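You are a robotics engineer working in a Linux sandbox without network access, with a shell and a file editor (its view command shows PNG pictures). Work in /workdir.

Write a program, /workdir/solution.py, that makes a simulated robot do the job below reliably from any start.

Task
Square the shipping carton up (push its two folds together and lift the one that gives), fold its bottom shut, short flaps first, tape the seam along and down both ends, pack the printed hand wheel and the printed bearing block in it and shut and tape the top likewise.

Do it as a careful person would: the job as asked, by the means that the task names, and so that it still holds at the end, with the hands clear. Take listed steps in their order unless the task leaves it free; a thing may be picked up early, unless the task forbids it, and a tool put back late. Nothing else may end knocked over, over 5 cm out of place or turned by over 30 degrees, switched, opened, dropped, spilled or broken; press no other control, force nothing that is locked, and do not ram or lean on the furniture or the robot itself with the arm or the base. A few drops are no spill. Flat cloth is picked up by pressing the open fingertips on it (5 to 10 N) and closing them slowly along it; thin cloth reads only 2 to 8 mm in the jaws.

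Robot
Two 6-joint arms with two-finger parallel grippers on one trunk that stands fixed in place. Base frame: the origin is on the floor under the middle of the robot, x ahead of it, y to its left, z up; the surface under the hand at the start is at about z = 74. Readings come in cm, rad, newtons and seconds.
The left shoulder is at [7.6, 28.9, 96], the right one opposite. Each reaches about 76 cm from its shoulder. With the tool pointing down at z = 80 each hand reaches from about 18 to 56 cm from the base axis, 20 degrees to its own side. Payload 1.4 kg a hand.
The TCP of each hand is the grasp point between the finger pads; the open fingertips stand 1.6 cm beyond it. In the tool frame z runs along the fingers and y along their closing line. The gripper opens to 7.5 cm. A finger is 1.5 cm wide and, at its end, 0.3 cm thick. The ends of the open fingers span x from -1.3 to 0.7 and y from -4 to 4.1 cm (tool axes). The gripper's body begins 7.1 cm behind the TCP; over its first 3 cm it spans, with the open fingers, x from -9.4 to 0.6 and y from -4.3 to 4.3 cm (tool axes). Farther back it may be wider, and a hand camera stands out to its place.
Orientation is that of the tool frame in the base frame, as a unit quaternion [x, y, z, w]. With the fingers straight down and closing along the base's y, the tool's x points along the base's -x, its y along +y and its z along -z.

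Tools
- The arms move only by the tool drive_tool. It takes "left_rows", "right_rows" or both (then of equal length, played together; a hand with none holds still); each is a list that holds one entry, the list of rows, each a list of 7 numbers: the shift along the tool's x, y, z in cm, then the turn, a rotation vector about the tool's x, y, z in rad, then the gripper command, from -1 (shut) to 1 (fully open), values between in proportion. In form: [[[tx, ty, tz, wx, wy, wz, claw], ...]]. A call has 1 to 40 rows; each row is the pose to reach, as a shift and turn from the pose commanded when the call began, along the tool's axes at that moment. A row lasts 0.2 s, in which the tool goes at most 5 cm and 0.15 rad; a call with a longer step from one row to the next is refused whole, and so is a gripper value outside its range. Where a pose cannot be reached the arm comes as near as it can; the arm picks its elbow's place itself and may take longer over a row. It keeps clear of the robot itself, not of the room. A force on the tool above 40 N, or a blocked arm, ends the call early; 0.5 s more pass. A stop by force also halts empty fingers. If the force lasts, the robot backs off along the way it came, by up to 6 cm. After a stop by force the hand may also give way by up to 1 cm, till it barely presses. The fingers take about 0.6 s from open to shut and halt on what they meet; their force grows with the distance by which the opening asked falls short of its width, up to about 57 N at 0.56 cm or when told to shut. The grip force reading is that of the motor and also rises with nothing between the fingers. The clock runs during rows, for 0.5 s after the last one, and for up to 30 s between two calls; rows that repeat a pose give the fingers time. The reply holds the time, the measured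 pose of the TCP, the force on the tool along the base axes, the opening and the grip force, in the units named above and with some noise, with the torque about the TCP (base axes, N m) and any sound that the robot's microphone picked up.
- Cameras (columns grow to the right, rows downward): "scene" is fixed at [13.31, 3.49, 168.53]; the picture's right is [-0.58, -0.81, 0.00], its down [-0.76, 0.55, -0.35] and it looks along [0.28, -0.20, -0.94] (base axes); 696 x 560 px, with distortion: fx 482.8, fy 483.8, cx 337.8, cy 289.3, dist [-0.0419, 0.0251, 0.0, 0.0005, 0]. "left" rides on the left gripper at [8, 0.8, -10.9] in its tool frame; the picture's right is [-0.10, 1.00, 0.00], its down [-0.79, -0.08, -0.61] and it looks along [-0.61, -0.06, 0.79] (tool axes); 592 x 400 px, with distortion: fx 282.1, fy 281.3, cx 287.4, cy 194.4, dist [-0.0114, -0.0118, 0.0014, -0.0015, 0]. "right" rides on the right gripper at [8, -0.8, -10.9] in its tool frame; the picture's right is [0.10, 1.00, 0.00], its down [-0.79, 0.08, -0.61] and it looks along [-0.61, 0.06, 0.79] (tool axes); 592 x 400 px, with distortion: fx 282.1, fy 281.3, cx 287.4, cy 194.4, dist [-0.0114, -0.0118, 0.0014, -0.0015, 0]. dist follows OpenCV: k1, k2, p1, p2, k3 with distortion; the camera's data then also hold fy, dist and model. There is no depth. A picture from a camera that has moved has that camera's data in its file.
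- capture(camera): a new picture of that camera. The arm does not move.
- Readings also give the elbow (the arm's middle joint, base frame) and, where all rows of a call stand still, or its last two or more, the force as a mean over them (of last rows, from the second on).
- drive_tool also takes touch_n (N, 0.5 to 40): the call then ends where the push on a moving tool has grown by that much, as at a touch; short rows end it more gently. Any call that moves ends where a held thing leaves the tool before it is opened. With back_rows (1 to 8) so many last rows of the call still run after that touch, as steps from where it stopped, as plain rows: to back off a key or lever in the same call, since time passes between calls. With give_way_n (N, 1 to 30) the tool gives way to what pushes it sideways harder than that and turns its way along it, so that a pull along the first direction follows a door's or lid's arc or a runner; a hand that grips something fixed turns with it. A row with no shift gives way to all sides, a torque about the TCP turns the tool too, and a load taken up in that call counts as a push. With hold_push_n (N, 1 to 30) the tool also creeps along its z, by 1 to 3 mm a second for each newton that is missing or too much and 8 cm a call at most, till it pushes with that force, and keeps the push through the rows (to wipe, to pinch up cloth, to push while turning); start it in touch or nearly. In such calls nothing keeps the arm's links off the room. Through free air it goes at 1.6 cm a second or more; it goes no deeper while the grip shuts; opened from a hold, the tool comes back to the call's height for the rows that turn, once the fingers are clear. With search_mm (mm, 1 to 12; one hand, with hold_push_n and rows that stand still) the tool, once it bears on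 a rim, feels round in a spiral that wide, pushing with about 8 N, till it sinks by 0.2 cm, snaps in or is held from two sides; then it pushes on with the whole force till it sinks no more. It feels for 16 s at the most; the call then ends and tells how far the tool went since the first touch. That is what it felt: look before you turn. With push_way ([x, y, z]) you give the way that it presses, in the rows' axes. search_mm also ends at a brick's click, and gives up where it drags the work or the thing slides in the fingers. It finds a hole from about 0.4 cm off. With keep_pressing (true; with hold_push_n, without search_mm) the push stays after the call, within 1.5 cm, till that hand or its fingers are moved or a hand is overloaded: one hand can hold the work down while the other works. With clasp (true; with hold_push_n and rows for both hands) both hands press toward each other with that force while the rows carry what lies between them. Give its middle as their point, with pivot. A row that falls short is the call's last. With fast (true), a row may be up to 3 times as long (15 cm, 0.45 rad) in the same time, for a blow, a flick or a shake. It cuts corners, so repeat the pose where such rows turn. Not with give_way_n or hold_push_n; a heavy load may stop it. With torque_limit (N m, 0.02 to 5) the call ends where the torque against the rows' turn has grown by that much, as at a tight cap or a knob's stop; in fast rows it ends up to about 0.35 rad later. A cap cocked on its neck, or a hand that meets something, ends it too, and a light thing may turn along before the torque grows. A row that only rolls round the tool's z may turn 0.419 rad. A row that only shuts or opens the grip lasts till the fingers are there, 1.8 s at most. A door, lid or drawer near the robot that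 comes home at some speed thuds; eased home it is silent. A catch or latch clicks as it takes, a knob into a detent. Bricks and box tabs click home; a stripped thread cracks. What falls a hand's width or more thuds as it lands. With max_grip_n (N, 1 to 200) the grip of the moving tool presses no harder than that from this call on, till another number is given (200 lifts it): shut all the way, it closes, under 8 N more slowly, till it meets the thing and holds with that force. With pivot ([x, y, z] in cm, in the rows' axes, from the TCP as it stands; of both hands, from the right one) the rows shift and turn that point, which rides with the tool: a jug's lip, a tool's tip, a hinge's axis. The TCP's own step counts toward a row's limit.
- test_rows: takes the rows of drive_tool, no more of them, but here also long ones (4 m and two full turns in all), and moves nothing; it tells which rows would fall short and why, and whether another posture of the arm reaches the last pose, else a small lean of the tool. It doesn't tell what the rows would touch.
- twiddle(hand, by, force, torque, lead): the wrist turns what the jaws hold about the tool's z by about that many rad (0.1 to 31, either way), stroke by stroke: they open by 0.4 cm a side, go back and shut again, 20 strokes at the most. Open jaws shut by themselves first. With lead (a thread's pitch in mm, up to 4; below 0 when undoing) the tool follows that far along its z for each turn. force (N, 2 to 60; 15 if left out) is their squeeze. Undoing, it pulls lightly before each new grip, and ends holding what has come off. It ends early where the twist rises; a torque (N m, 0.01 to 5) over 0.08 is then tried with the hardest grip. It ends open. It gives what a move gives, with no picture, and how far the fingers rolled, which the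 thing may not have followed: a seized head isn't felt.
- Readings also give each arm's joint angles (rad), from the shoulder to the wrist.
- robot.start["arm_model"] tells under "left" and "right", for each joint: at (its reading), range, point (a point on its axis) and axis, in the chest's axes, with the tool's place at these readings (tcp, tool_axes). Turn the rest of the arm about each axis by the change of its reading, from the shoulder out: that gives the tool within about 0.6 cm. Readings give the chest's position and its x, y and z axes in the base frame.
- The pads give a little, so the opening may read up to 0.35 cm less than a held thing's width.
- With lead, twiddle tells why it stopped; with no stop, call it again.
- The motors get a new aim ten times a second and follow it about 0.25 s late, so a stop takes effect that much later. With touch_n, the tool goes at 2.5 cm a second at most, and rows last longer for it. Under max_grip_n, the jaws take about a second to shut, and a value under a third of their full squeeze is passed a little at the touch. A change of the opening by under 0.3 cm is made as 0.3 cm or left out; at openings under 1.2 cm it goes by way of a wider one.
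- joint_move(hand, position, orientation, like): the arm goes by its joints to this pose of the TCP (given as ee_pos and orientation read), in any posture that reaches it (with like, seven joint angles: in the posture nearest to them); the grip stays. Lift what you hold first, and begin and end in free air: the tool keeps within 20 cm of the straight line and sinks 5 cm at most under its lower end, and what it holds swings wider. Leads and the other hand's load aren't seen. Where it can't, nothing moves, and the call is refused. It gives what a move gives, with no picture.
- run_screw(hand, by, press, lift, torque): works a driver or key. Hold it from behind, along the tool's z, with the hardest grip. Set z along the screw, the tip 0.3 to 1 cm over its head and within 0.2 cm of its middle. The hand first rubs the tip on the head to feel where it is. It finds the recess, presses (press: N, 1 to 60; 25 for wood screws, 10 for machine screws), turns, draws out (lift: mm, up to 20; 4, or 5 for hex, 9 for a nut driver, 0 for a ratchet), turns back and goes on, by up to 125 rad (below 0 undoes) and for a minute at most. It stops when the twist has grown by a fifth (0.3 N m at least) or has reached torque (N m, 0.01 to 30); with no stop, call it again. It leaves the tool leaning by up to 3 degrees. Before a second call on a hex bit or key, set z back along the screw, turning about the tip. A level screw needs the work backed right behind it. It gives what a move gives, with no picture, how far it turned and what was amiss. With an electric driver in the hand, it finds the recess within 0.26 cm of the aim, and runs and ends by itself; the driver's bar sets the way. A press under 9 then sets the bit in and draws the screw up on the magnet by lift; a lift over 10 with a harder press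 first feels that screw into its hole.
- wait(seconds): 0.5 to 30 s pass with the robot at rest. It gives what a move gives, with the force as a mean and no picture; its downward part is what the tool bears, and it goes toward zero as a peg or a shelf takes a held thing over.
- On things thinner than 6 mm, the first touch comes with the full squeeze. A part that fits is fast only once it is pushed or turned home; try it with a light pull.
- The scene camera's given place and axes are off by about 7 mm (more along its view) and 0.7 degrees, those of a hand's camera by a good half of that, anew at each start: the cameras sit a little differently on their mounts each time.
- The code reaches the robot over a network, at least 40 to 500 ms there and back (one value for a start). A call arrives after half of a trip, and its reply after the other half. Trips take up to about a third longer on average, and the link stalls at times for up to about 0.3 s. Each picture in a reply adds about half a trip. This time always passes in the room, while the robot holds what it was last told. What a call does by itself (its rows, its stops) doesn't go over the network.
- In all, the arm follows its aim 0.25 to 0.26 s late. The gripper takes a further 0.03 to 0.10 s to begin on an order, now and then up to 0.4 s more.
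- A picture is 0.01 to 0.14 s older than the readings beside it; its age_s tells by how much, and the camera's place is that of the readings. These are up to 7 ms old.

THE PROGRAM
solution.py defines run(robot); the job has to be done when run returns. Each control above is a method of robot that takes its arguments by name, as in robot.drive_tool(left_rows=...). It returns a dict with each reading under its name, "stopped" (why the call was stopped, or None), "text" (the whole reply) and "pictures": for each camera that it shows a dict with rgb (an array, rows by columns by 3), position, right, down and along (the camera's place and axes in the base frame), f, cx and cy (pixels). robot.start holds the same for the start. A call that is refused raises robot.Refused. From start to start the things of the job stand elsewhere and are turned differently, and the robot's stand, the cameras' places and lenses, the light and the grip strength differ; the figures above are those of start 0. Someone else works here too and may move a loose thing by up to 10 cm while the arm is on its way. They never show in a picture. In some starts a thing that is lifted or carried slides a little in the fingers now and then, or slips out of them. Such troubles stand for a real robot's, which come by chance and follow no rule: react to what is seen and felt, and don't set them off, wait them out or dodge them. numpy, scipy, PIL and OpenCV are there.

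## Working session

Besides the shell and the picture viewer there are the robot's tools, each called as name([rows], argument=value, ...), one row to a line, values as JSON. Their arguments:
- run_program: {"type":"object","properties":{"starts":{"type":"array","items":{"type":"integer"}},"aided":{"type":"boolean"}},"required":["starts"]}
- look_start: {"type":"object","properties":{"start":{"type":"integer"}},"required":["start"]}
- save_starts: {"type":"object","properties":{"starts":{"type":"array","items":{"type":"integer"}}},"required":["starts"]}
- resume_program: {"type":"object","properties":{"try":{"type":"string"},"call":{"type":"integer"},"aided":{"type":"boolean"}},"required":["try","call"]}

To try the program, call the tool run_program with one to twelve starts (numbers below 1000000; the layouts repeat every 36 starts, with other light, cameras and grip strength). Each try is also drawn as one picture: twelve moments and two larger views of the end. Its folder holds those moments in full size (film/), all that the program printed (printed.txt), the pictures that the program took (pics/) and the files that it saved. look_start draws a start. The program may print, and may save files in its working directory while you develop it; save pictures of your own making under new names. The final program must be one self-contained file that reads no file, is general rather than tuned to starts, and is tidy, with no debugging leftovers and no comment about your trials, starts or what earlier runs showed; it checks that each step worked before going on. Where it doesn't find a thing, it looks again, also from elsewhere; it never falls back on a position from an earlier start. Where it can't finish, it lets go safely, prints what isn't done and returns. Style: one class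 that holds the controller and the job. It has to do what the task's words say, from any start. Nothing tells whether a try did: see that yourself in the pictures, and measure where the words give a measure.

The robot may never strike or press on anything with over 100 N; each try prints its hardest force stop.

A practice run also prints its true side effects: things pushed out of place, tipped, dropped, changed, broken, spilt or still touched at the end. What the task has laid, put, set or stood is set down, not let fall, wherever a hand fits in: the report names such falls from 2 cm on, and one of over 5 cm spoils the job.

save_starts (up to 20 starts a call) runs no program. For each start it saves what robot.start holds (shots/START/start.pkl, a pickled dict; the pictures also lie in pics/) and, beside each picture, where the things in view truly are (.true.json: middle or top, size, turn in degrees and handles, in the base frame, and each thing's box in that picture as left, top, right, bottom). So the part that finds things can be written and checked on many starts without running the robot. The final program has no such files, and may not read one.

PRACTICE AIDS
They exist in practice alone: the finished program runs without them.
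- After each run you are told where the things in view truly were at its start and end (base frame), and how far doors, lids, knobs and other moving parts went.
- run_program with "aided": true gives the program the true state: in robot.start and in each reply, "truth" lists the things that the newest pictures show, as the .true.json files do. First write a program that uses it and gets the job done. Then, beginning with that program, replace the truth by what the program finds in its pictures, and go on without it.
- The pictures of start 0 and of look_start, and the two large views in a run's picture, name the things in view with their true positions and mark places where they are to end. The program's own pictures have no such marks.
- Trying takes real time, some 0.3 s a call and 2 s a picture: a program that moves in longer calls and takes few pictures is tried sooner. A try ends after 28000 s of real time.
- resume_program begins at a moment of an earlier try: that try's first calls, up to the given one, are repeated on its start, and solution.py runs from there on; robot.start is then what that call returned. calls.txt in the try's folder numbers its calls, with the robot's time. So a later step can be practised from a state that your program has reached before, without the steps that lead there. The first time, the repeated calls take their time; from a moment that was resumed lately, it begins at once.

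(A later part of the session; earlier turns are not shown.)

```bash
cd /workdir && sed -n 300,562p src/4_steps.py
```

```text
            self.carton = resting(corner - left * (LONG + 4.4), self.carton.axes, 55, self.carton.flaps)
        self.follow({"right": way}, speed=1, hold=0)
        self.follow({"left": [self.shifted("left", 2 * left + 4 * Z)]}, hold=0)
        return 0.15 if stiff else -0.1 if met else -0.23

    def stand_up(self):
        """Takes the lying carton by the uppermost flap of its near end and stands it on its far end."""
        carton, options = self.carton, []
        taped = carton.axes[0, 2] < 0
        away = carton.axes[:, 2] * (-1 if taped else 1)
        if taped:
            end, deep, tall, back = self.pack_place(), 2 * LONG, 2 * WALL - 0.4, 0
        else:
            end, deep, tall, back = self.square_place(), 2 * SHORT * sin(carton.shear), FLAP + 2 * WALL, SHORT * cos(carton.shear)
        yaw = azimuth(away)
        for hand, aside, steep, flat in product(HANDS[::-1], (0,) if taped else (0, 2.5, -2.5), (80, 74), (10, 16, 22, 30)):
            def hold(share, tipped, pitch, lift=0.0, width=0.0, out=0.0):
                R = Rz(yaw * (1 - share)) @ Ry(min(pitch, steep)) @ frame(X, SIDE[hand] * Y)
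                swing = deep * sin(min(tipped, flat - 10)) * away
                hinge = ((1 - share) * (first + swing) + share * last) * V(1, 1, 0)
                height = TABLE + BOARD / 2 + deep * cos(tipped) + tall * sin(tipped) + lift
                return hinge + height * Z - (4.9 + out) * R[:, 2], R, width
            first = carton.centre + Rz(yaw) @ V(0.4 * taped - WALL, aside - back, 0)
            last = end + V(deep / 2, aside - back, 0)
            sink = 0.4 - 4.9 * sin(flat)
            way = [hold(0, 0, flat + 14, sink + 3, 7, 5.5), hold(0, 0, flat + 7, sink - 1.8, 7, 5.5), hold(0, 0, flat, sink, 7),
                   hold(0, 0, flat, sink, 2.5), hold(0, flat - 10, flat), hold(0.1, flat - 2, flat), hold(0.35, 36, 40, 0.5), hold(0.55, 52, 55, 1),
                   hold(0.75, 70, 72, 1.5), hold(1, 90, 80, 2.5), hold(1, 90, 80, 1.6)]
            leave = [hold(1, 90, 76, 0, 4.5, 3), hold(1, 90, 66, 0, 4.5, 5.5)]
            options.append((self.ease(hand, way + leave, 4.5) - flat / 100 - abs(aside) / 100, hand, way, leave))
        _, hand, way, leave = max(options, key=lambda option: option[0])
        self.give_room(hand)
        self.travel({hand: way[0]})
        self.check_carton()
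        self.follow({hand: way[1:4]}, speed=1.5, hold=0)
        self.follow({hand: way[4:5]}, speed=1, hold=0, max_grip_n=30)
        self.pinch(hand)
        self.follow({hand: way[5:]}, speed=1.2, turn=0.08, hold=2)
        self.grip(4.5, hand)
        self.follow({hand: leave}, speed=1.5, hold=0)
        self.carton = resting(end, Ry(90) @ Rz(-yaw) @ carton.axes, carton.shear, carton.flaps)

    def pinch(self, *hands):
        if self.grip(0, *hands, force=30) < 0.12:
            self.grip(5, *hands)
            self.follow({hand: [self.above(self.aim[hand])] for hand in hands}, hold=0)
            raise Trouble("the fingers missed the flap")

    # ---------------------------------------------------------------- the standing carton

    def long_axis(self, near=0):
        return near + wrap(azimuth(self.carton.axes[:, 0]) - near, 180)

    def rim(self):
        """The middle of the carton's upper end, level with the hinges of the long flaps."""
        return self.carton.centre + WALL * Z

    def top_is_up(self):
        return self.carton.axes[2, 2] > 0.5

    def set_flaps(self, long, angle):
        flaps = self.carton.flaps.copy()
        flaps[int(self.top_is_up()), 1 - long::2] = angle
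        self.carton = self.carton._replace(flaps=flaps)

    def stands_at(self, place, yaw, leeway=1.0):
        return abs(wrap(yaw - self.long_axis(), 180)) < 4.5 * leeway and np.linalg.norm((place - self.rim())[:2]) < 1.8 * leeway

    def turn(self, place, yaw):
        """Takes the standing carton by a long flap and sets it at this place, with its long axis along this yaw."""
        start, options = self.rim(), []
        shift = (place - start) * V(1, 1, 0)
        least = wrap(yaw - self.long_axis(), 180)
        for twist, hand, wall, lean, tilt in product([least] + [least - np.sign(least) * 180] * int(abs(least) > 50),
                                                     HANDS[::-1], (1, -1), (1, -1), (25, 12, 38)):
            along = heading(self.long_axis())
            R = leaning(lean * along, tilt)
            spot = wall * SHORT * np.cross(Z, along) - 2 * lean * along + 6.2 * Z
            way = [(start + spot + 4.5 * Z - 2 * lean * along, R, 4.9), (start + spot, R, 4.9)]
            way += [(start + f * shift + Rz(f * twist) @ spot + min(1, 8 * f, 8 - 8 * f) * Z, Rz(f * twist) @ R, 0)
                    for f in np.linspace(0.1, 1, 10)]
            way.append((way[-1][0] + 4.2 * Z - Rz(twist) @ along * 2 * lean, way[-1][1], 4.9))
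            options.append((self.ease(hand, way, 4.9) - abs(twist) / 1000 - abs(tilt - 25) / 200, hand, way, twist))
        _, hand, way, twist = max(options, key=lambda option: option[0])
        self.give_room(hand)
        self.travel({hand: way[0]})
        self.check_carton()
        self.follow({hand: way[1:2]}, speed=1.5)
        self.pinch(hand)
        self.follow({hand: way[2:-1]}, speed=1.5, turn=0.1, hold=2)
        self.grip(4.9, hand)
        self.follow({hand: way[-1:]}, speed=1.5, hold=0)
        self.carton = self.carton._replace(centre=self.carton.centre + shift, axes=Rz(twist) @ self.carton.axes)

    def twist(self):
        """Both hands take the short flaps, bend the walls past square for a time, and tuck the flaps in at square,
        with the pads of the outer fingers, which don't slip."""
        start, yaw, shear = self.rim(), self.long_axis(90), self.carton.shear
        shift = (self.square_place() - start) * V(1, 1, 0)
        over = 140 if shear < 95 else 70
        stops = [(0, shear, 4.5, 6), (0, shear, 0, 6), *[(f, shear + f * (over - shear), 0.5, 0) for f in np.linspace(0, 1, 6)],
                 (1, (over + 92) / 2, 0.5, 0), (1, 92, 0, 0)]
        tucks = [(0, 5.7, 0, 0), (15, 5.7, 3, 12), (30, 5.7, 8, 16), (45, 5.6, 14, 18), (60, 5.5, 20, 19), (80, 5.3, 24, 21),
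                 (100, 5.1, 25, 22), (70, 5.3, 20, 5), (40, 5.7, 12, 0), (10, 9.5, 5, 0)]

        def grips(hand, tilt):
            poses, inward = [], -SIDE[hand] * Y
            for share, angle, lift, width in stops:
                turn = yaw + share * (90 - yaw) - 0.6 * max(angle - 92, 0)
                wall = heading(turn + angle - 180)
                place = start + share * shift + SIDE[hand] * LONG * heading(turn) + (5.8 + lift) * Z - (1 + lift / 2.5) * wall
                poses.append((place, leaning(wall, tilt), width))
            for angle, radius, bend, moment in tucks:
                place = start + shift - LONG * inward - 0.4 * Z + radius * (inward * sin(angle) + Z * cos(angle))
                R = Rx(-SIDE[hand] * bend) @ leaning(X, np.interp(angle, (20, 70), (tilt, 10)))
                force = (inward * cos(angle) - Z * sin(angle)) * moment / radius
                poses.append((*touching(hand, place, R, force, V(0, SIDE[hand] * 1.9, 1.6)), 3.8))
            return poses
        ways = self.best_pair({hand: [grips(hand, tilt) for tilt in (20, 10, 30, 40)] for hand in HANDS}, 4.5)
        self.travel({hand: ways[hand][0] for hand in HANDS})
        self.check_carton()
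        self.follow({hand: ways[hand][1:2] for hand in HANDS}, speed=1.5)
        self.pinch(*HANDS)
        self.follow({hand: ways[hand][2:8] for hand in HANDS}, speed=1.2, turn=0.1)
        for _ in range(2):
            self.wait(29 if shear < 70 else 8)
        self.follow({hand: ways[hand][8:10] for hand in HANDS}, speed=1.2, turn=0.1, hold=2)
        self.grip(3.8, *HANDS)
        self.carton = resting(start + shift, Rz(90) @ BOTTOM_UP, 90, (0, 0, 0, 0))
        self.follow({hand: ways[hand][10:14] for hand in HANDS}, speed=1, hold=0)
        self.jammed = self.tip("left")[1] - self.tip("right")[1] > 14.5
        if self.jammed:
            self.follow({hand: [way[9][:2], (way[9][0] + 4.5 * Z, way[9][1])] for hand, way in ways.items()}, speed=1, hold=0)
            raise Trouble("the short flaps don't fold")
        self.follow({hand: ways[hand][14:] for hand in HANDS}, speed=1, hold=0)
        self.set_flaps(0, 50)

    def spread(self):
        """Bends the long flaps outward from within, one with each hand: leaning in, they bar the short ones."""
        along = heading(self.long_axis(90))

        def pushes(hand, far, tilt):
            out, R = SIDE[hand] * far * np.cross(along, Z), leaning(-SIDE[hand] * along, tilt)
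            stops = [(28, 11, 0), (28, 6, 0), (0, 5.6, 0), (-10, 5.6, 3), (-20, 5.6, 4), (0, 5.6, 0), (28, 6, 0), (28, 11, 0)]
            return [(*touching(hand, self.rim() + (SHORT - 0.3 - 5.6 * sin(angle)) * out + height * Z, R, force * out), 0)
                    for angle, height, force in stops]
        ways = max((self.best_pair({hand: [pushes(hand, far, tilt) for tilt in (35, 45, 55)] for hand in HANDS}, 0)
                    for far in (1, -1)), key=lambda pair: min(self.ease(hand, pair[hand], 0) for hand in HANDS))
        self.travel({hand: ways[hand][0] for hand in HANDS})
        self.follow({hand: ways[hand][1:5] for hand in HANDS}, speed=1, hold=10)
        self.follow({hand: ways[hand][5:] for hand in HANDS}, speed=1.2, hold=0)
        self.jammed = False

    def inward(self, hand, long):
        """The way in which the flap on a hand's side folds."""
        return -SIDE[hand] * heading(self.long_axis(0) + 90 if long else self.long_axis(90))

    def fold_way(self, hand, long, fresh=True):
        """Ease, and stops in and out, for one hand to fold the flap on its side. Fresh creases are broken in turn,
        while the other hand backs the light carton: low on its own flap, where that won't give, or on the wall."""
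        inward = self.inward(hand, long)
        hinge = self.rim() - inward * SHORT if long else self.rim() - inward * LONG - 0.4 * Z

        def on_flap(angle, radius, share, gap=0.3):
            normal = inward * cos(angle) - Z * sin(angle)
            tilt = 52 if long else np.interp(angle, (25, 75, 145), (50, 35, 23))
            return (hinge + radius * (inward * sin(angle) + Z * cos(angle)) - gap * normal, tilt,
                    normal * share * CREASE[long] / radius)

        def backing(depth, height, angle, radius, share, gap=0.3):
            return hinge + height * Z + (depth - gap) * inward, 50, inward * cos(angle) * share * CREASE[long] / radius
        clear = (0, 5.8, 0, 2.5)
        half = [clear, (0, 5.8, 0, 0.8), (14, 5.8, 1.1), (28, 5.9, 1.5), (42, 5.8, 1.5)]
        whole = half + [(57, 5.6, 1.3), (73, 5.3, 1.2), (90, 5, 1.2), (65, 5.3, 0.2), (35, 5.8, 0, 2.5)]
        turns = [("right", half, (0.3, 2.5)), ("left", whole, (0.9, 1.5)), ("right", whole, (0, -1.3))] if fresh else []
        way_in = [on_flap(*stop) if hand == pusher else backing(*back, *stop)
                  for pusher, stops, back in turns for stop in stops + [clear]] + [on_flap(10, 5.8, 0, 2.5)]
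        if long:
            stops = [(45, 5.4, 0), (65, 5, 0.4), (90, 4.7, 1.2)]
            back = [(75, 4.8, 0.6), (60, 5, 0.3), (40, 5.3, 0), (20, 5.5, 0, 3)]
        else:
            sprung = self.carton.flaps[int(self.top_is_up()), 1 if inward @ self.carton.axes[:, 0] < 0 else 3]
            last = (130 if self.top_is_up() else 145) + (sprung > 60) * np.clip(1.6 * (92 - sprung), -10, 20)
            stops = [(45, 5.6, 0), (75, 5, 0.6), (90, 4.5, 1.05), (105, 4.2, 1.15), (120, 4, 1.15), (last, 4, 1.25)]
            back = [(last - 10, 4, 0.4), (105, 4.3, 0.2), (90, 4.5, 0), (60, 5, 0), (30, 5.5, 0, 3)]
        options = []
        for skew in range(0, 41, 8):
            ways = [[(*touching(hand, place, Ry(-skew) @ leaning(inward, tilt), force), 1.5, place, force @ inward)
                     for place, tilt, force in way]
                    for way in (way_in + [on_flap(*stop) for stop in stops], [on_flap(*stop) for stop in back])]
            options.append((self.ease(hand, ways[0] + ways[1], 1.5) - skew / 200, *ways))
        return max(options, key=lambda option: option[0])

    def fold(self, long):
        """Both hands fold a pair of flaps in from the sides, and hold them until the creases have set. Where they push
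        against each other, the soft arms are driven on until the fingertips have got as far as they should."""
        fresh = self.carton.flaps[int(self.top_is_up()), 1 - long::2].min() < 20
        ways = {hand: self.fold_way(hand, long, fresh or long) for hand in HANDS}
        self.travel({hand: ways[hand][1][0] for hand in HANDS})
        self.check_carton()
        self.jammed = not long  # until the flaps are seen to have folded
        inward, trim, way = np.array([self.inward(hand, long) for hand in HANDS]), np.zeros(2), []
        for stops in zip(*[ways[hand][1][1:] for hand in HANDS]):
            steered = stops[0][4] > 2.5
            for _ in range(3 if steered else 1):
                way.append([(stop[0] + more * along, stop[1]) for stop, more, along in zip(stops, trim, inward)])
                if not steered:
                    trim = 0.4 * trim
                    break
                self.follow(dict(zip(HANDS, zip(*way))), speed=1)
                way, lag = [], V(*[(stop[3] - self.tip(hand)) @ along for hand, stop, along in zip(HANDS, stops, inward)])
                trim = np.clip(trim + 0.8 * lag, -1, 3)
                if lag.sum() < 1:
                    break
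        self.follow(dict(zip(HANDS, zip(*way))), speed=1)
        self.wait(27 if long or self.top_is_up() else 4)
        self.follow({hand: ways[hand][2] for hand in HANDS}, speed=1.2, hold=0)
        self.set_flaps(long, 53 if long else 90)

    def tip_over(self):
        """Clasps the long walls at their near upper corners, with the pads of the outer fingers. Lifted there, the
        carton swings its far lower edge back; then it is rolled over that edge onto its far wall."""
        self.jammed = False
        self.set_flaps(0, 90)
        self.set_flaps(1, 90)
        carton, yaw, tall = self.carton, self.long_axis(), WALL + FLAP
        edge = np.clip(self.edge + 17, 44, self.foot(carton.centre[1] + V(-8, 8)).min() - 12) - tall
        corner = carton.axes.T @ (Rz(yaw) @ V(2.1 - LONG, 0, WALL - 1.9))
        stops = [(0, 3, 0, 3), (0, 1, 0, 0), (0, 0, 5, 0), *[(f, 0, 5, 0.5 + 3 * f) for f in np.linspace(0.1, 0.6, 6)],
                 *[(f, 0, 5, 0) for f in np.linspace(0.6, 1, 5)], (1, 0, 5, -1.3), (1, 1, 0, -1), (1, 3, 0, 3)]

        def tipped(share):
            turn = yaw * max(1 - share / 0.6, 0)
            x = np.interp(share, (0, 0.6, 1), (carton.centre[0] + LONG, edge - 2, edge))
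            x += tall * sin(90 * share) - LONG * cos(90 * share)
            return resting((x, carton.centre[1]), Rz(turn) @ Ry(90 * share) @ Rz(-yaw) @ carton.axes, 90, carton.flaps), turn

        def clasps(hand, pitches):
            poses = []
            for share, gap, force, lift in stops:
                now, turn = tipped(share)
                outward = SIDE[hand] * heading(90 + turn)
                R = Rz(turn) @ Ry(-np.interp(share, (0, 0.6, 1), pitches)) @ Rx(-SIDE[hand] * 33) @ DOWN
                place = now.centre + now.axes @ corner + outward * (SHORT + BOARD / 2 + gap) + lift * Z
                poses.append((*touching(hand, place, R, -force * outward, V(0, SIDE[hand] * 3.75, 1.6)), 7.5))
            return poses
        ways = self.best_pair({hand: [clasps(hand, pitches) for pitches in product((30, 40, 15), (0, 12, 25), (10, 25, 35))]
                               for hand in HANDS}, 7.5)
        self.travel({hand: ways[hand][0] for hand in HANDS})
        self.check_carton()
        self.follow({hand: ways[hand][1:3] for hand in HANDS}, speed=0.8)
        self.follow({hand: ways[hand][3:9] for hand in HANDS}, speed=1, hold=3)
        self.follow({hand: ways[hand][9:-2] for hand in HANDS}, speed=1)
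        self.follow({hand: ways[hand][-2:] for hand in HANDS}, speed=0.8, hold=0)
        self.carton = tipped(1)[0]

    def square_place(self):
        x, y, _ = np.minimum(self.stands[False][0], 45)
        return V(x, min(y, max(self.side - 24, x - 55)), 0)

    def pack_place(self):
        return V(np.clip(self.edge + 10.5, 39.5, 45), min(self.stands[False][0][1], max(self.side - 22, -10), -5), 0)
```

```bash
cd /workdir && cat src/5_tape.py
```

```text
    # ---------------------------------------------------------------- the tape gun

    def gun_pose(self, gun, hold, grip=GUN_GRIP):
        return gun.centre + Rz(gun.yaw) @ grip, Rz(gun.yaw) @ hold

    @staticmethod
    def gun_load(hold, grip):
        return np.column_stack([(GUN_BALLS[:, :3] - grip) @ hold, GUN_BALLS[:, 3]])

    def taping_ease(self, gun):
        """How well the right hand can take the gun for taping as it lies."""
        pose = self.gun_pose(gun, GUN_HOLD)
        return self.ease("right", [pose, self.above(pose, 8)], 5.2, ("gun", "arm"))

    def take_gun(self, hold, grip=GUN_GRIP):
        """Takes the gun by its handle. Gives the place where it lay."""
        self.travel({"right": (*self.above(self.gun_pose(self.things["gun"], hold, grip), 8), 6.5)})
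        gun = self.see_close("right", "gun")
        pose = self.gun_pose(gun, hold, grip)
        self.follow({"right": [self.above(pose, 5), pose]}, speed=1.5)
        del self.things["gun"]
        if not 1.5 < self.grip(0, "right") < 3.2:
            self.follow({"right": [(*pose, 6.5), self.above(pose, 8)]})
            raise Trouble("the fingers missed the gun's handle")
        self.load["right"] = self.gun_load(hold, grip)
        self.put_down["right"] = lambda: self.bring_gun(gun, hold, grip)
        return gun

    def bring_gun(self, goal, hold, grip=GUN_GRIP):
        self.give_room("right")
        pose = self.gun_pose(goal, hold, grip)
        self.travel({"right": self.carrying((pose[0] + 7 * Z, pose[1]), hold, grip)}, speed=2.5)
        self.set_gun_down(goal, hold, grip)

    def carrying(self, pose, hold, grip, share=1.0):
        return pushing("right", pose, ((GUN_MIDDLE - grip) @ hold, share * GUN_WEIGHT * Z))

    def set_gun_down(self, gun, hold, grip=GUN_GRIP):
        pose = self.gun_pose(gun, hold, grip)
        self.follow({"right": [self.carrying((pose[0] + 0.6 * Z, pose[1]), hold, grip), pose]}, speed=1)
        self.let_go("right", "gun")
        self.things["gun"] = gun
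        self.follow({"right": [self.above(pose, 8)]}, hold=0)

    def swivel_gun(self, goal):
        """Takes the gun from its handle's end and lays it at the goal."""
        gun, options = self.things["gun"], []
        for pitch, roll, back in product((0, 12, 24, 36), (0, -10, -20), (0, 2.5)):
            hold, grip = Rx(roll) @ Ry(-pitch) @ DOWN, GUN_GRIP - back * X
            poses = [self.gun_pose(place, hold, grip) for place in (gun, goal)]
            ease = self.ease("right", poses + [self.above(pose, 8) for pose in poses], 5.2, ("gun", "arm"))
            options.append((ease - pitch / 200 - back / 10 + roll / 50, hold, grip))
        _, hold, grip = max(options, key=lambda option: option[0])
        gun = self.take_gun(hold, grip)
        first, last = (self.gun_pose(place, hold, grip) for place in (gun, goal))
        self.follow({"right": [self.carrying((p + 2 * Z, R), hold, grip) for p, R in
                               (first, between(first, last, 0.5), last)]}, speed=1.2, turn=0.09, hold=0)
        self.set_gun_down(goal, hold, grip)

    def ready_gun(self):
        """Lays the gun so that the hand gets the grip that taping needs."""
        gun = self.things["gun"]
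        handle, options = gun.centre + Rz(gun.yaw) @ GUN_GRIP, []
        handle[0] = min(handle[0], max(self.edge + 11, 33))
        for yaw in range(20, 85, 5):
            goal = Thing(handle - Rz(yaw) @ GUN_GRIP, yaw)
            options.append((self.taping_ease(goal) - yaw / 1000, goal))
        self.swivel_gun(max(options, key=lambda option: option[0])[1])

    # ---------------------------------------------------------------- taping

    def seam_axes(self):
        """Axes along the seam away from the robot, to its left and up."""
        return Rz(self.long_axis())

    def roller_pose(self, place, pitch):
        """The hand's pose that puts the gun's roller at a place, given in the seam's axes from the middle of the top."""
        gun = self.seam_axes() @ Ry(pitch) @ Rx(90)
        return self.rim() + BOARD / 2 * Z + self.seam_axes() @ place + gun @ (GUN_GRIP - ROLLER), gun @ GUN_HOLD

    def roller_command(self, place, pitch, force=(0, 0, 0)):
        return pushing("right", self.roller_pose(place + self.trim + self.offset, pitch),
                       ((GUN_MIDDLE - GUN_GRIP) @ GUN_HOLD, GUN_WEIGHT * Z),
                       ((ROLLER - GUN_GRIP) @ GUN_HOLD, self.seam_axes() @ force))

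    def roller(self):
        """Where the readings put the roller, in the seam's axes."""
        p, R = self.pose("right")
        return (p + R @ GUN_HOLD.T @ (ROLLER - GUN_GRIP) - self.rim() - BOARD / 2 * Z) @ self.seam_axes() - self.offset

    def roll(self, place, pitch, force=(0, 0, 0), steer=(1, 1, 1), tries=1, speed=0.8):
        """Moves the roller and corrects its place along the axes that are steered. Counts the rips of drawn tape."""
        rips = 0
        for _ in range(tries):
            self.follow({"right": [self.roller_command(place, pitch, force)]}, speed=speed)
            rips += self.heard.count("rip")
            error = (place - self.roller()) * steer
            self.trim = np.clip(self.trim + 0.7 * error, -2.5, 2.5)
            if np.abs(error).max() < 0.3:
                break
        return rips

    def feel(self, place, pitch, toward, force=2.5):
        """Pushes the gun on a face of the carton that it should meet at this place, and corrects the offset by that."""
        for depth in (0, 1.5, 3):
            self.roll(place + depth * toward, pitch, force * toward, 1 - np.abs(toward))
            beyond = (self.roller() - place) @ toward
            if beyond < depth + 0.6:
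                self.offset = self.offset + beyond * toward
                return
        raise Trouble("the gun does not meet the carton")

    def gun_joints(self, way):
        """The right arm's joint angles along a way of the roller, and the least room to their limits."""
        solved = [inverse("right", self.roller_pose(V(*place), pitch)) for *place, pitch in way]
        return np.array([q for q, _ in solved]), min(reach for _, reach in solved)

    def press_seam(self, along, stops, skews, way):
        """Ease and commands, one for each (height, force, opening), for the left hand to bear on both long flaps
        while the gun goes its way."""
        right, options = self.gun_joints(way)[0], []
        for skew, tilt in product(skews, (42, 50, 58)):
            R = leaning(heading(self.long_axis() + skew), tilt)
            poses = [(*touching("left", self.rim() + self.seam_axes() @ V(along, 0, BOARD / 2 + height), R, -force * Z,
                                V(0.6, 0, 1.6)), width) for height, force, width in stops]
            left = np.tile(inverse("left", poses[-1])[0], (len(way), 1))
            room = self.clearance("left", left, stops[-1][2], ("carton",), right).min()
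            options.append((min(self.ease("left", poses), room / 2 + 0.5) + room / 1000, poses))
        return max(options, key=lambda option: option[0])

    def flap_press(self):
        return self.press_seam(-3, ((7, 0, 7.5), (4, 0, 7.5), (2, 6, 7), (0, 15, 5)), (-25,), FAR_WAY)

    def anchor_press(self):
        return self.press_seam(5, ((5, 0, 1.5), (0.3, 0, 1.5), (0, 8, 1.5), (0, 17, 1.5)), (-75, -60, -45), NEAR_WAY)

    def tape(self):
        """Holds the long flaps down and rolls tape up the far wall, along the seam and down the near wall."""
        self.give_room("right")
        rest = self.take_gun(GUN_HOLD)
        self.follow({"right": [self.carrying((self.aim["right"][0] + 7 * Z, self.aim["right"][1]), GUN_HOLD, GUN_GRIP)]},
                    speed=1.2, hold=0)
        hold = self.flap_press()[1]
        self.travel({"left": hold[0]})
        self.check_carton()
        self.follow({"left": hold[1:]}, speed=1)
        if self.tip("left")[2] > self.rim()[2] + 2.4:
            raise Trouble("the long flaps don't lie flat")
        self.set_flaps(1, 90)
        self.feel_for_carton()
        self.tape_wall(REACH, 88, -4.5 * X, (-2.6, -4, -5.2, -4, -2.6, -0.9))
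        self.tape_far_end()
        self.follow({"left": [hold[1][:2], hold[0][:2]]}, speed=1.5, hold=0)
        self.travel({"left": self.shifted("left", self.seam_axes() @ V(-2, 20, 2))})
        self.tape_top(np.arange(7.6, -7.8, -0.9))
        self.roll_top(-7.7, 2)
        anchor = self.anchor_press()[1]
        self.travel({"left": anchor[0]})
        self.follow({"left": anchor[1:]}, speed=1)
        self.tape_near_end()
        self.tape_wall(-REACH, 36, V(4.2, 0, -0.5), (-2.6, -1.2, -2.6, -4, -5.2))
        self.roll(V(-REACH - 2, 0, -5), 46, steer=(0, 0, 0))
        self.follow({"right": [self.roller_command(V(-REACH - 2, 0, 8), 60)]}, speed=1.5)
        self.follow({"left": anchor[1::-1]}, hold=0)
        self.rolled = True
        self.bring_gun(rest, GUN_HOLD)

    def tape_wall(self, along, pitch, force, heights):
        """Rolls up and down a wall, and again a little to the side until the tape rips all the way."""
        middle, total = self.offset[1], 0
        for attempt, aside in enumerate(ASIDE):
            self.offset[1] = middle + aside
            if attempt:
                self.roll(V(along + np.sign(along) * 0.8, 0, heights[0]), pitch, tries=2)
            rips = sum(self.roll(V(along, 0, height), pitch, force, (0, 1, 1)) for height in heights)
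            total += rips
            if rips >= 3:
                return
        if total < 4:
            raise Trouble("the tape does not take on the end wall")
        self.offset[1] = middle

    def feel_for_carton(self):
        """Touches the carton's top and far wall with the gun, to learn how far off the readings are."""
        self.trim, self.offset = np.zeros(3), np.zeros(3)
        self.travel({"right": self.roller_command(V(7.5, -6, 5), 86)}, speed=2.5)
        self.roll(V(7.5, -6, 3.2), 86)
        self.feel(V(7.5, -6, ROLLER_RADIUS), 86, -Z, 3.5)
        self.follow({"right": [self.roller_command(place, 87) for place in (V(7.5, -6, 3), V(REACH + 2, 0, 3))]}, hold=0)
        self.roll(V(REACH + 2, 0, -3), 88, tries=2, speed=1.5)
        self.feel(V(REACH, 0, -3), 88, -X)

    def roll_top(self, along, force=7):
        """Rolls to a place on the seam. Gives the count of rips, or None if the roller has dropped over an edge."""
        pitch = np.interp(along, (-11, -9.5, -7, -2, 3, 9), (36, 42, 50, 65, 78, 83))
        rips = self.roll(V(along, 0, ROLLER_RADIUS), pitch, -force * Z, (1, 1, 0))
        drop = ROLLER_RADIUS + 0.5 - self.roller()[2]
        if drop < 1:
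            self.offset[2] -= drop
            return rips

    def land(self, along, pitch):
        """Sets the roller on the seam from above."""
        self.roll(V(along, 0, 3.2), pitch, tries=2)
        self.roll(V(along, 0, ROLLER_RADIUS), pitch, -3.5 * Z, (1, 1, 0))
        self.offset[2] += self.roller()[2] - ROLLER_RADIUS

    def tape_far_end(self):
        """Lifts the roller over the far edge, sets it down and rolls back to that edge."""
        def climb():
            self.trim[0] = 0
            self.roll(V(REACH + 0.8, 0, -0.5), 88, steer=(0, 1, 0))
            self.roll(V(REACH + 0.3, 0, 3.2), 86, tries=2)
            self.land(7.6, 83)
        climb()
        for along in (7.6, 8.4, 9.1, 9.7, 10.2):
            if self.roll_top(along) is None:
                return climb()

    def tape_top(self, stops):
        """Rolls along the seam. Where the tape stops ripping, it goes back and tries a little to the side."""
        k, last, attempt, middle = 0, 1, 0, self.offset[1]
        while k < len(stops):
            if self.roll_top(stops[k]) and k >= last:
                last, attempt, middle = k, 0, self.offset[1]
            k += 1
            if k - last > 3:
                attempt = (attempt + 1) % len(ASIDE)
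                self.offset[1] = middle + ASIDE[attempt]
                k, last = (last + 1, last) if attempt else (k, k - 1)

    def tape_near_end(self):
        """Rolls on until the roller drops over the near edge, and feels for the wall below it."""
        for along in np.arange(-7.7, -15, -0.7):
            if self.roll_top(along, 6) is None:
                break
        else:
            raise Trouble("the gun does not find the near edge")
        self.offset[0] += self.roller()[0] + REACH - 0.6
        self.trim[0] = 0
        self.roll(V(-REACH - 1.2, 0, -1.5), 36, steer=(1, 1, 0))
        self.roll(V(-REACH - 1.2, 0, -3), 36, tries=2)
        self.feel(V(-REACH, 0, -3), 36, X)

    # ---------------------------------------------------------------- the job

    def next_step(self):
        """What is to be done next, by what was last seen: its name, the action and how often it may be tried."""
        carton, top = self.carton, self.taped > 0
        if not self.stands:
            return "find the things", self.survey, 3
        end, gun = "top" if top else "bottom", self.things["gun"]
        if self.taped == 2:
            if np.linalg.norm(gun.centre - self.gun_home.centre) > 2.5 or abs(wrap(gun.yaw - self.gun_home.yaw)) > 14:
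                return "put the tape gun back", lambda: self.swivel_gun(self.gun_home), 5
            return None
        if not standing(carton):
            if carton.shear < 30:
                return "open the flat carton", self.open_up, 16
            return "stand the carton " + ("on its bottom" if top else "up"), self.stand_up, 4
        if top != self.top_is_up():
            return "turn the carton over", self.tip_over, 4 * top
        for name in PARTS:
            if top and name not in self.packed:
                return "pack the " + name, lambda: self.pack(name), 6
        long, short = carton.flaps[int(top), ::2].min(), carton.flaps[int(top), 1::2].min()
        shorts, longs = (f"fold the {kind} {end} flaps" for kind in ("short", "long"))
        place = self.stands[top][0] if top else self.square_place()
        across = self.stands_at(place, 90, 1 if top else 2)
        flat = 80 + 6 * across + 5 * self.tries[longs] - 3 * max(self.tries[shorts] - 1, 0)  # else the long flaps jam
        if long < 35 and short < flat:
            if not top and abs(carton.shear - 90) > 6 and carton.flaps[0, 1::2].max() < 20:
                if not self.stands_at(place, 90, 4):
                    return "turn the carton to square it", lambda: self.turn(place, 90), 4
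                return "square the carton", self.twist, 5
            if not across:
                return f"turn the carton for its short {end} flaps", lambda: self.turn(place, 90), 7
            if self.jammed and short < 15:
                return f"spread the long {end} flaps", self.spread, 3
            return shorts, lambda: self.fold(0), 7
        if long < 35:
            if not self.stands_at(*self.stands[top]):
                return f"turn the carton for its long {end} flaps", lambda: self.turn(*self.stands[top]), 9
            return longs, lambda: self.fold(1), 4
        if self.taping_ease(gun) < 0.5:
            return "lay the gun ready for the " + end, self.ready_gun, 6
        return "tape the " + end, self.tape, 5

    def let_loose(self):
        """After a trouble: draws the hands back and sets down what they still hold."""
        self.wait(1)
        for hand in HANDS:
            if self.load[hand] is not None and self.now[hand + "_width"] < 0.6:
                self.load[hand] = None
                del self.put_down[hand]
        for hand in HANDS[::-1]:
            self.withdraw(hand)
        for put_down in list(self.put_down.values()):
            put_down()

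    def attempt(self, *actions):
        """Runs the actions, up to the first trouble. Tells whether there was none."""
        try:
            for action in actions:
                action()
            return True
        except (Trouble, self.robot.Refused) as trouble:
            self.trouble = str(trouble)
            return False

    def run(self):
        while step := self.next_step():
            name, action, limit = step
            self.tries[name] += 1
            checks = [self.see_carton, self.find_missing] if self.stands else []
            if self.tries[name] > limit or not (self.attempt(action, *checks) or any(
                    self.attempt(self.let_loose, *checks) for _ in range(3))):
                self.attempt(self.let_loose)
                print("Not done: could not", name, "nor do what comes after it. Last trouble:", self.trouble)
                return
        print("Done: the carton is packed and taped.")


def run(robot):
    Job(robot).run()
```

```bash
cd /workdir && cat dev/build.py dev/lg.py dev/cp.py dev/ed.py dev/env.py dev/data.py && cat dev/devx.py && ls runs | tail -5 && ls runs/$(ls runs | tail -1) | head
```

```text
#!/usr/bin/env python3
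# build.py [stop=name_part] [steps=n] [run=NN start=S call=N] [chunk=n] [exp=xN] [final=1]
import sys,glob,pickle,base64; sys.path.insert(0,'/workdir/dev')
def build(args):
    cfg={k:(int(v) if v.isdigit() else v) for k,v in (a.split('=') for a in args)}
    if 'run' in cfg:
        run=glob.glob(f"/workdir/runs/{cfg['run']:03d}_start{cfg.get('start','*')}")[0]
        cfg['state']=base64.b64encode(open(f"{run}/state{cfg['call']:03d}.pkl",'rb').read()).decode()
        print("resume",run.split('/')[-1],"call",cfg['call'])
    src="".join(open(f).read() for f in sorted(glob.glob('/workdir/src/[1-5]*.py'))).rstrip()+"\n"
    if 'final' not in cfg: src+=f"CFG={cfg!r}\n"+open('/workdir/dev/devx.py').read()
    if 'exp' in cfg: src+="\n"+open(f"/workdir/dev/{cfg['exp']}.py").read()
    compile(src,'solution.py','exec'); return src
if __name__=="__main__": src=build(sys.argv[1:]); open('/workdir/solution.py','w').write(src)
#!/usr/bin/env python3
# lg.py run [start] first last : compact log of steps
import sys,glob,re
a=sys.argv[1:]; r=a[0].split(':'); d=sorted(glob.glob(f"/workdir/runs/{int(r[0]):03d}_start{r[1] if len(r)>1 else '*'}"))[0]
lo,hi=(int(a[1]),int(a[2] if len(a)>2 and a[2].isdigit() else a[1])) if len(a)>1 and a[1].isdigit() else (0,99)
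k=-1; last=None; out=[]
for l in open(d+'/log.txt'):
    l=re.sub(r'\s+',' ',l.strip()).replace('[ ','[').replace(' ]',']').replace('drive ','').replace('. ',' ').replace('.]',']')
    m=re.match(r'# STEP (\d+)',l)
    if m: k=int(m[1])
    if not lo<=k<=hi: continue
    if l.startswith('c=['):
        if l!=last and 'n' not in a: out[-1]+='  | '+l[2:].replace('tilt=0 ','').replace('up=','').replace('fl=','').replace('yaw=','y')
        last=l
    elif 'captu' in l: out.append('cap')
    else: out.append(re.sub(r't=\S+ ','',l).replace(' w0.0',''))
for l in out:
    if l=='cap' or ('n' in a and l[0]!='#' and 'STOP' not in l) or ('r' in a and not (l[0]=='#' or 'STOP' in l)) or ('c' in a and l[0]=='#' and 'STEP' not in l): continue
    print(l[:230])
#!/usr/bin/env python3
# cp.py run[:start] name... : montage of cap pickles (number) or film frames (fN)
import sys,glob,cv2,pickle,numpy as np
r=sys.argv[1].split(':'); d=sorted(glob.glob(f"/workdir/runs/{int(r[0]):03d}_start{r[1] if len(r)>1 else '*'}"))[0]
def get(i):
    if i[0]=='f': return cv2.imread(sorted(glob.glob(d+'/film/*'))[int(i[1:])])
    f=sorted(glob.glob(d+'/cap*.pkl'))[-1] if i=='last' else glob.glob(d+f'/cap{int(i):03d}_*.pkl')[0]
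    return pickle.load(open(f,'rb'))['pic']['rgb'][...,::-1]
ims=[get(i) for i in sys.argv[2:]]
W=560 if len(ims)>1 else 700
ims=[cv2.resize(np.clip(i*1.25,0,255).astype('u1'),(W,int(W*i.shape[0]/i.shape[1])),interpolation=cv2.INTER_AREA) for i in ims]
H=max(i.shape[0] for i in ims); ims=[cv2.copyMakeBorder(i,0,H-i.shape[0],0,0,0) for i in ims]
if len(ims)%2 and len(ims)>1: ims.append(ims[0]*0)
cv2.imwrite('/tmp/a.png',np.vstack([np.hstack(ims[i:i+2]) for i in range(0,len(ims),2)]))
import re
def sub(f,a,b,n=1):
    f='/workdir/'+f; s=open(f).read(); assert s.count(a)>=1,(f,a); open(f,'w').write(s.replace(a,b) if n==0 else s.replace(a,b,n))
def meth(f,name,new):
    """replace a method (with its decorator) by new text"""
    f='/workdir/'+f; s=open(f).read()
    m=re.search(r"^(    @\w+\n)?    def "+name+r"\(.*?(?=^    def |^    @|^    # ----|^class |^def |\Z)",s,re.S|re.M); assert m,(f,name)
    open(f,'w').write(s[:m.start()]+(new.strip('\n')+"\n\n" if new.strip() else "")+s[m.end():])
import sys,glob,pickle; sys.path.insert(0,'/workdir/dev')
from build import build
exec(compile(build([]),'/tmp/s.py','exec')); open('/tmp/s.py','w').write(build([]))
def rundir(r):
    r=str(r).split(':'); return sorted(glob.glob(f"/workdir/runs/{int(r[0]):03d}_start{r[1] if len(r)>1 else '*'}"))[0]
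exec(open('/workdir/dev/env.py').read())
def caps(runs=("081","088"),cam="scene"):
    for r in runs:
        for d in sorted(glob.glob(f"/workdir/runs/{r}_start*")):
            for f in sorted(glob.glob(d+f"/cap*_{cam}.pkl")):
                c=pickle.load(open(f,'rb')); c['file']=f; c['start']=int(d.split('start')[-1]); c['id']=f"{r}:{c['start']}:{f.split('cap')[-1][:3]}"; yield c
def sheet(ims,cols,path='/tmp/a.png'):
    while len(ims)%cols: ims.append(ims[0]*0)
    cv2.imwrite(path,np.vstack([np.hstack(ims[i:i+cols]) for i in range(0,len(ims),cols)])[...,::-1])
def proj(pic,P):
    d=(np.asarray(P,float)-pic['position'])@np.column_stack([pic['right'],pic['down'],pic['along']])
    x,y=d[...,0]/d[...,2],d[...,1]/d[...,2]; k1,k2,p1,p2,k3=pic['dist']; r=x*x+y*y; g=1+r*(k1+r*(k2+r*k3))
    return np.stack([pic['cx']+pic['f']*(x*g+2*p1*x*y+p2*(r+2*x*x)),pic['cy']+pic['fy']*(y*g+p1*(r+2*y*y)+2*p2*x*y)],-1)
def crop(pic,centre,cm=22,size=200,img=None):
    u,v=proj(pic,centre); s=cm*pic['f']/((centre-pic['position'])@pic['along'])*2/size
    M=np.array([[s,0,u-s*size/2],[0,s,v-s*size/2]])
    return cv2.warpAffine(pic['rgb'] if img is None else img,M,(size,size),flags=cv2.WARP_INVERSE_MAP|cv2.INTER_LINEAR),lambda uv:(uv-M[:,2])/s
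def truec(c):
    if not c['true']: return None
    t=Carton(*c['true']); f=np.where(np.isnan(t.flaps),c['flaps'],t.flaps)
    return t._replace(flaps=f[:,[1,0,3,2]] if int(c['id'][:3])<=88 else f)
def start_pics(rng=range(36)):
    for s in rng:
        S=pickle.load(open(f'/workdir/shots/{s}/start.pkl','rb')); yield s,S
def masked(c,grow=1.0):
    v=view_of(c['pic'])
    for h in HANDS:
        M,Rr=arm_balls(h,c['q'][h],c['width'][h],c['load'][h])
        for u,r in zip(project(v,M),(Rr+grow)*v.lens[0]/np.maximum(depth(v,M),1)): cv2.circle(v.open,tuple(np.int32(u)),int(r),0,-1)
    return v
def drawc(im,f,view,carton,col=(255,0,0)):
    for q in panels(carton): cv2.polylines(im,[np.int32(16*f(project(view,q)))],True,col,1,cv2.LINE_AA,4)
import pickle, base64, time, traceback
from scipy.optimize import least_squares
np.set_printoptions(precision=1, suppress=True, linewidth=200)
NAMES={"block":"printed bearing block","wheel":"printed hand wheel","gun":"red tape gun"}
class Spy:
    def __init__(s,robot,job): s.r=robot; s.start=robot.start if not CFG.get('state') else {**robot.start,'pictures':{'scene':{'position':(0,0,0)}}}; s.Refused=robot.Refused; s.n=CFG.get("call",0); s.job=job
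    def __getattr__(s,k):
        f=getattr(s.r,k)
        def g(**a):
            r=f(**a); s.n+=1; s.job.spy(k,a,r); return r
        return g
def things_of(r):
    t=r.get("truth"); t=t["things"] if isinstance(t,dict) else t
    return {x["name"]:x for x in t or []}
LAST=[2.0]
def true_carton(T,guess):
    obs=[]
    for k,w in enumerate(("front","left","back","right")):
        n="shipping carton"+("" if w=="front" else f" {w} wall")
        if n in T: obs.append((k,0,V(*T[n]["centre"])))
        for e,end in ((-1,"bottom"),(1,"top")):
            n=f"shipping carton {w} {end} flap"
            if n in T: obs.append((k,e,V(*T[n]["pivot"])))
    if len(obs)<5:
        if "shipping carton" not in T or "shipping carton inside" not in T: return None
        f=V(*T["shipping carton"]["centre"]); v=V(*T["shipping carton inside"]["top"])-f; a=-heading(T["shipping carton"]["yaw"])
        if abs(v@a)>1.5: return None
        R=Rot.align_vectors([a,unit(v)],[X,unit(V(0,7.6,-4.2))],weights=[1,5])[0].as_matrix(); sh=LAST[0]
        return Carton(f+SHORT*R@V(-cos(sh),sin(sh),0),R,sh,np.full((2,4),np.nan))
    ang={w:T.get(f"shipping carton {w} wall",{}).get("now") for w in ("left","right","back")}
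    sh=[a if w!="back" else 180-a for w,a in ang.items() if a is not None]
    def res(x,R0):
        R=Rot.from_rotvec(x[3:6]).as_matrix()@R0; d=V(-cos(x[6]),sin(x[6]),0)
        W=[-SHORT*d,LONG*X,SHORT*d,-LONG*X]
        return np.r_[np.concatenate([x[:3]+R@(W[k]+e*(4.8-.4*(k%2))*Z)-p for k,e,p in obs]),[(x[6]-s)*.3 for s in sh]]
    m=np.mean([o[2] for o in obs],0)
    fits=[(least_squares(res,np.r_[m,0,0,0,sh[0] if sh else 90],args=(R0,)),R0) for R0 in ([guess.axes,guess.axes@Rz(180)] if guess else [LYING,Rz(90)@LYING,Rz(-90)@LYING])]
    f,R0=min(fits,key=lambda f:f[0].cost); x=f.x
    fl=np.array([[T.get(f"shipping carton {w} {end} flap",{}).get("now",np.nan) for w in ("front","left","back","right")] for end in ("bottom","top")])
    LAST[0]=x[6]
    return Carton(x[:3],Rot.from_rotvec(x[3:6]).as_matrix()@R0,x[6],fl)
def show(c):
    k=np.argmax(abs(c.axes[2])); tilt=np.degrees(np.arccos(min(1,abs(c.axes[2,k]))))
    return f"c={c.centre} up={'+-'[int(c.axes[2,k]<0)]}{'abt'[k]} yaw={azimuth(c.axes[:,2 if k<2 else 0]):.0f} tilt={tilt:.0f} sh={c.shear:.0f} fl="+"|".join(" ".join("-" if np.isnan(v) else f"{v:.0f}" for v in r) for r in np.reshape(c.flaps,(2,-1)))
def pack_(v):
    return ("C",tuple(v)) if isinstance(v,Carton) else ("T",tuple(v)) if isinstance(v,Thing) else {k:pack_(x) for k,x in v.items()} if isinstance(v,dict) else v
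def unpack_(v):
    if isinstance(v,tuple) and len(v)==2 and isinstance(v[0],str): return (Carton if v[0]=="C" else Thing)(*v[1])
    return {k:unpack_(x) for k,x in v.items()} if isinstance(v,dict) else v
class Dev(Job):
    def __init__(s,robot):
        s.T={}; s.flaps=np.zeros((2,4)); s.tag=""; s.k=-1; s.loose=False; s.errs=[]
        super().__init__(Spy(robot,s)); s.T=things_of(robot.start)
        if CFG.get("state"): s.__dict__.update(unpack_(pickle.loads(base64.b64decode(CFG["state"])))); LAST[0]=s.carton.shear if s.carton else 2; s.tries=Counter(s.tries); s.overhead=unit(s.eye-V(43,-8,TABLE))[2]>0.4
    def spy(s,k,a,r):
        if "truth" in r: s.T=things_of(r)
        line=f"[{s.robot.n}] {k[:5]} t={r.get('time_s')}"
        if k=="drive_tool":
            for h in HANDS:
                if h+"_rows" in a: line+=f" {h[0]}{len(a[h+'_rows'][0])} {V(*r[h+'_ee_pos'])} F{V(*r[h+'_wrist_force'])} w{r[h+'_width']}"
        line+=" "+" ".join(l for l in r["text"].split("\n") if "heard" in l)+(" STOP "+r["stopped"][:120] if r.get("stopped") else "")
        if k=="joint_move": line+=" JOINT "+str(V(*r[a["hand"]+"_ee_pos"]))+str(V(*a["position"]))
        if "reach" in r["text"]: line+="\n  # TEXT "+" ".join(l for l in r["text"].split("\n") if "reach" in l)[:400]
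        c=true_carton(s.T,s.carton) if s.carton else None
        if c: line+="\n        "+show(c); s.flaps=np.where(np.isnan(c.flaps),s.flaps,c.flaps)
        open("log.txt","a").write(line+"\n")
    def play(s,rows,**o):
        c=CFG.get("chunk")
        if not c or "travel" in [t.name for t in traceback.extract_stack()[-3:]]: return super().play(rows,**o)
        for i in range(0,max(map(len,rows.values())),c): super().play({h:r[i:i+c] for h,r in rows.items()},**o)
    def note(s,*a):
        open("log.txt","a").write("  # "+" ".join(map(str,a))+"\n")
    def capture(s,camera):
        v=super().capture(camera)
        pickle.dump(dict(pic=s.now["pictures"][camera],truth=s.T,true=(lambda c:c and tuple(c))(true_carton(s.T,s.carton)),flaps=s.flaps,tag=s.tag,k=s.k,q={h:s.joints(h) for h in HANDS},read={h:s.reading(h) for h in HANDS},width={h:s.now[h+"_width"] for h in HANDS},load=s.load,carton=s.carton and tuple(s.carton),things={n:tuple(t) for n,t in s.things.items()},lens=s.lens_error,taped=s.taped),open(f"cap{s.robot.n:03d}_{camera}.pkl","wb"))
        return v
    def true_thing(s,name):
        t=s.T.get(NAMES[name]); return t and Thing(V(*t["centre"]),t["yaw"])
    def see_carton(s):
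        want=s.carton; v=super().see_carton(); c=true_carton(s.T,s.carton); x=""
        if c: x=f"ERR {(s.carton.centre-c.centre)[:2]} {np.degrees(apart(c,s.carton)[1]):.0f} sh{wrap(s.carton.shear-c.shear):.0f}"; s.errs.append((s.carton.centre-c.centre)[:2])
        for n,t in s.things.items():
            u=s.true_thing(n)
            if u and np.linalg.norm((u.centre-t.centre)[:2])>1: x+=f" {n}{(t.centre-u.centre)[:2]}"
        s.note("SEEN",show(s.carton),f"mis{misfit(v,s.carton):.2f}",x); return v
    def see_close(s,hand,name):
        t=super().see_close(hand,name); u=s.true_thing(name); s.note("CLOSE",name,t.centre,round(t.yaw),u and (t.centre-u.centre)); return t
    def roll(s,place,pitch,force=(0,0,0),*a,**k):
        d=super().roll(place,pitch,force,*a,**k); g=s.T.get(NAMES["gun"]); c=true_carton(s.T,s.carton); x=""
        if g and c:
            G=s.pose("right")[1]@GUN_HOLD.T; az=s.long_axis()+wrap(azimuth(c.axes[:,0])-s.long_axis(),180)
            x=(V(*g["centre"])+G@ROLLER-c.centre-4.98*Z)@Rz(az)
            x[1]+=14.15*cos(pitch)*sin(wrap(g["yaw"]-azimuth(G[:,0]),180))*(pitch<80)
        s.note("ROLL",place,round(pitch),V(*force),"read",s.roller()+s.offset,"true~",x,"off",s.offset,"RIP"*d,"SNAP" if "snap" in s.heard else "")
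        return d
    def twist(s):
        f=s.follow
        def g(*a,**k): f(*a,**k); s.note("TIPS",round(s.tip("left")[1]-s.tip("right")[1],1))
        s.follow=g
        try: super().twist()
        finally: del s.follow
    def feel(s,*a):
        super().feel(*a); s.note("FEEL",s.offset)
    def plan_stands(s):
        super().plan_stands(); s.note("PLAN edge",s.edge,"side",s.side,"leaflet",s.leaflet.centre,round(s.leaflet.yaw),"lens",s.lens_error[2:],"st",*[f"{p[0]:.0f},{p[1]:.0f},{y}" for p,y in s.stands.values()])
    def save(s,loose):
        s.loose=loose
        pickle.dump(pack_({k:v for k,v in s.__dict__.items() if k not in ("robot","now","T","put_down","follow")}),open(f"state{s.robot.n:03d}.pkl","wb"))
    def next_step(s):
        s.save(False); step=super().next_step()
        if step is None or CFG.get("stop","\0").replace("_"," ") in step[0] or CFG.get("steps",999)<=0:
            print("END",step and step[0],"calls",s.robot.n,"t",round(s.now["time_s"]),"err",np.median(s.errs,0) if s.errs else ""); return None
        if "steps" in CFG: CFG["steps"]-=1
        s.k+=1; s.tag=step[0]; s.note("STEP",s.k,s.tag,"call",s.robot.n); return step
    def let_loose(s):
        s.save(True); s.note("LOOSE"); super().let_loose()
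    def attempt(s,*actions):
        def wrapped(a):
            def f():
                try: a()
                except (Trouble,s.robot.Refused) as e:
                    tb=traceback.extract_tb(e.__traceback__); m=f"T{s.k} {s.tag[:22]} @{s.robot.n}: {str(e)[:75]} "+">".join(t.name for t in tb[1:-1] if t.name not in("play","follow","<lambda>"))
                    print(m); s.note(m); raise
            return f
        return super().attempt(*map(wrapped,actions))
def run(robot):
    job=globals()[CFG.get("cls","Dev")](robot)
    if job.loose:
        for h in HANDS:
            if job.load[h] is not None: job.put_down[h]=lambda: None
        any(job.attempt(job.let_loose,job.see_carton,job.find_missing) for _ in range(3))
    job.run()
100_start125
100_start146
100_start179
100_start195
100_start197
calls.txt
cap002_scene.pkl
cap005_scene.pkl
cap008_scene.pkl
cap010_scene.pkl
cap012_left.pkl
cap021_left.pkl
cap030_scene.pkl
cap034_scene.pkl
cap037_left.pkl
```

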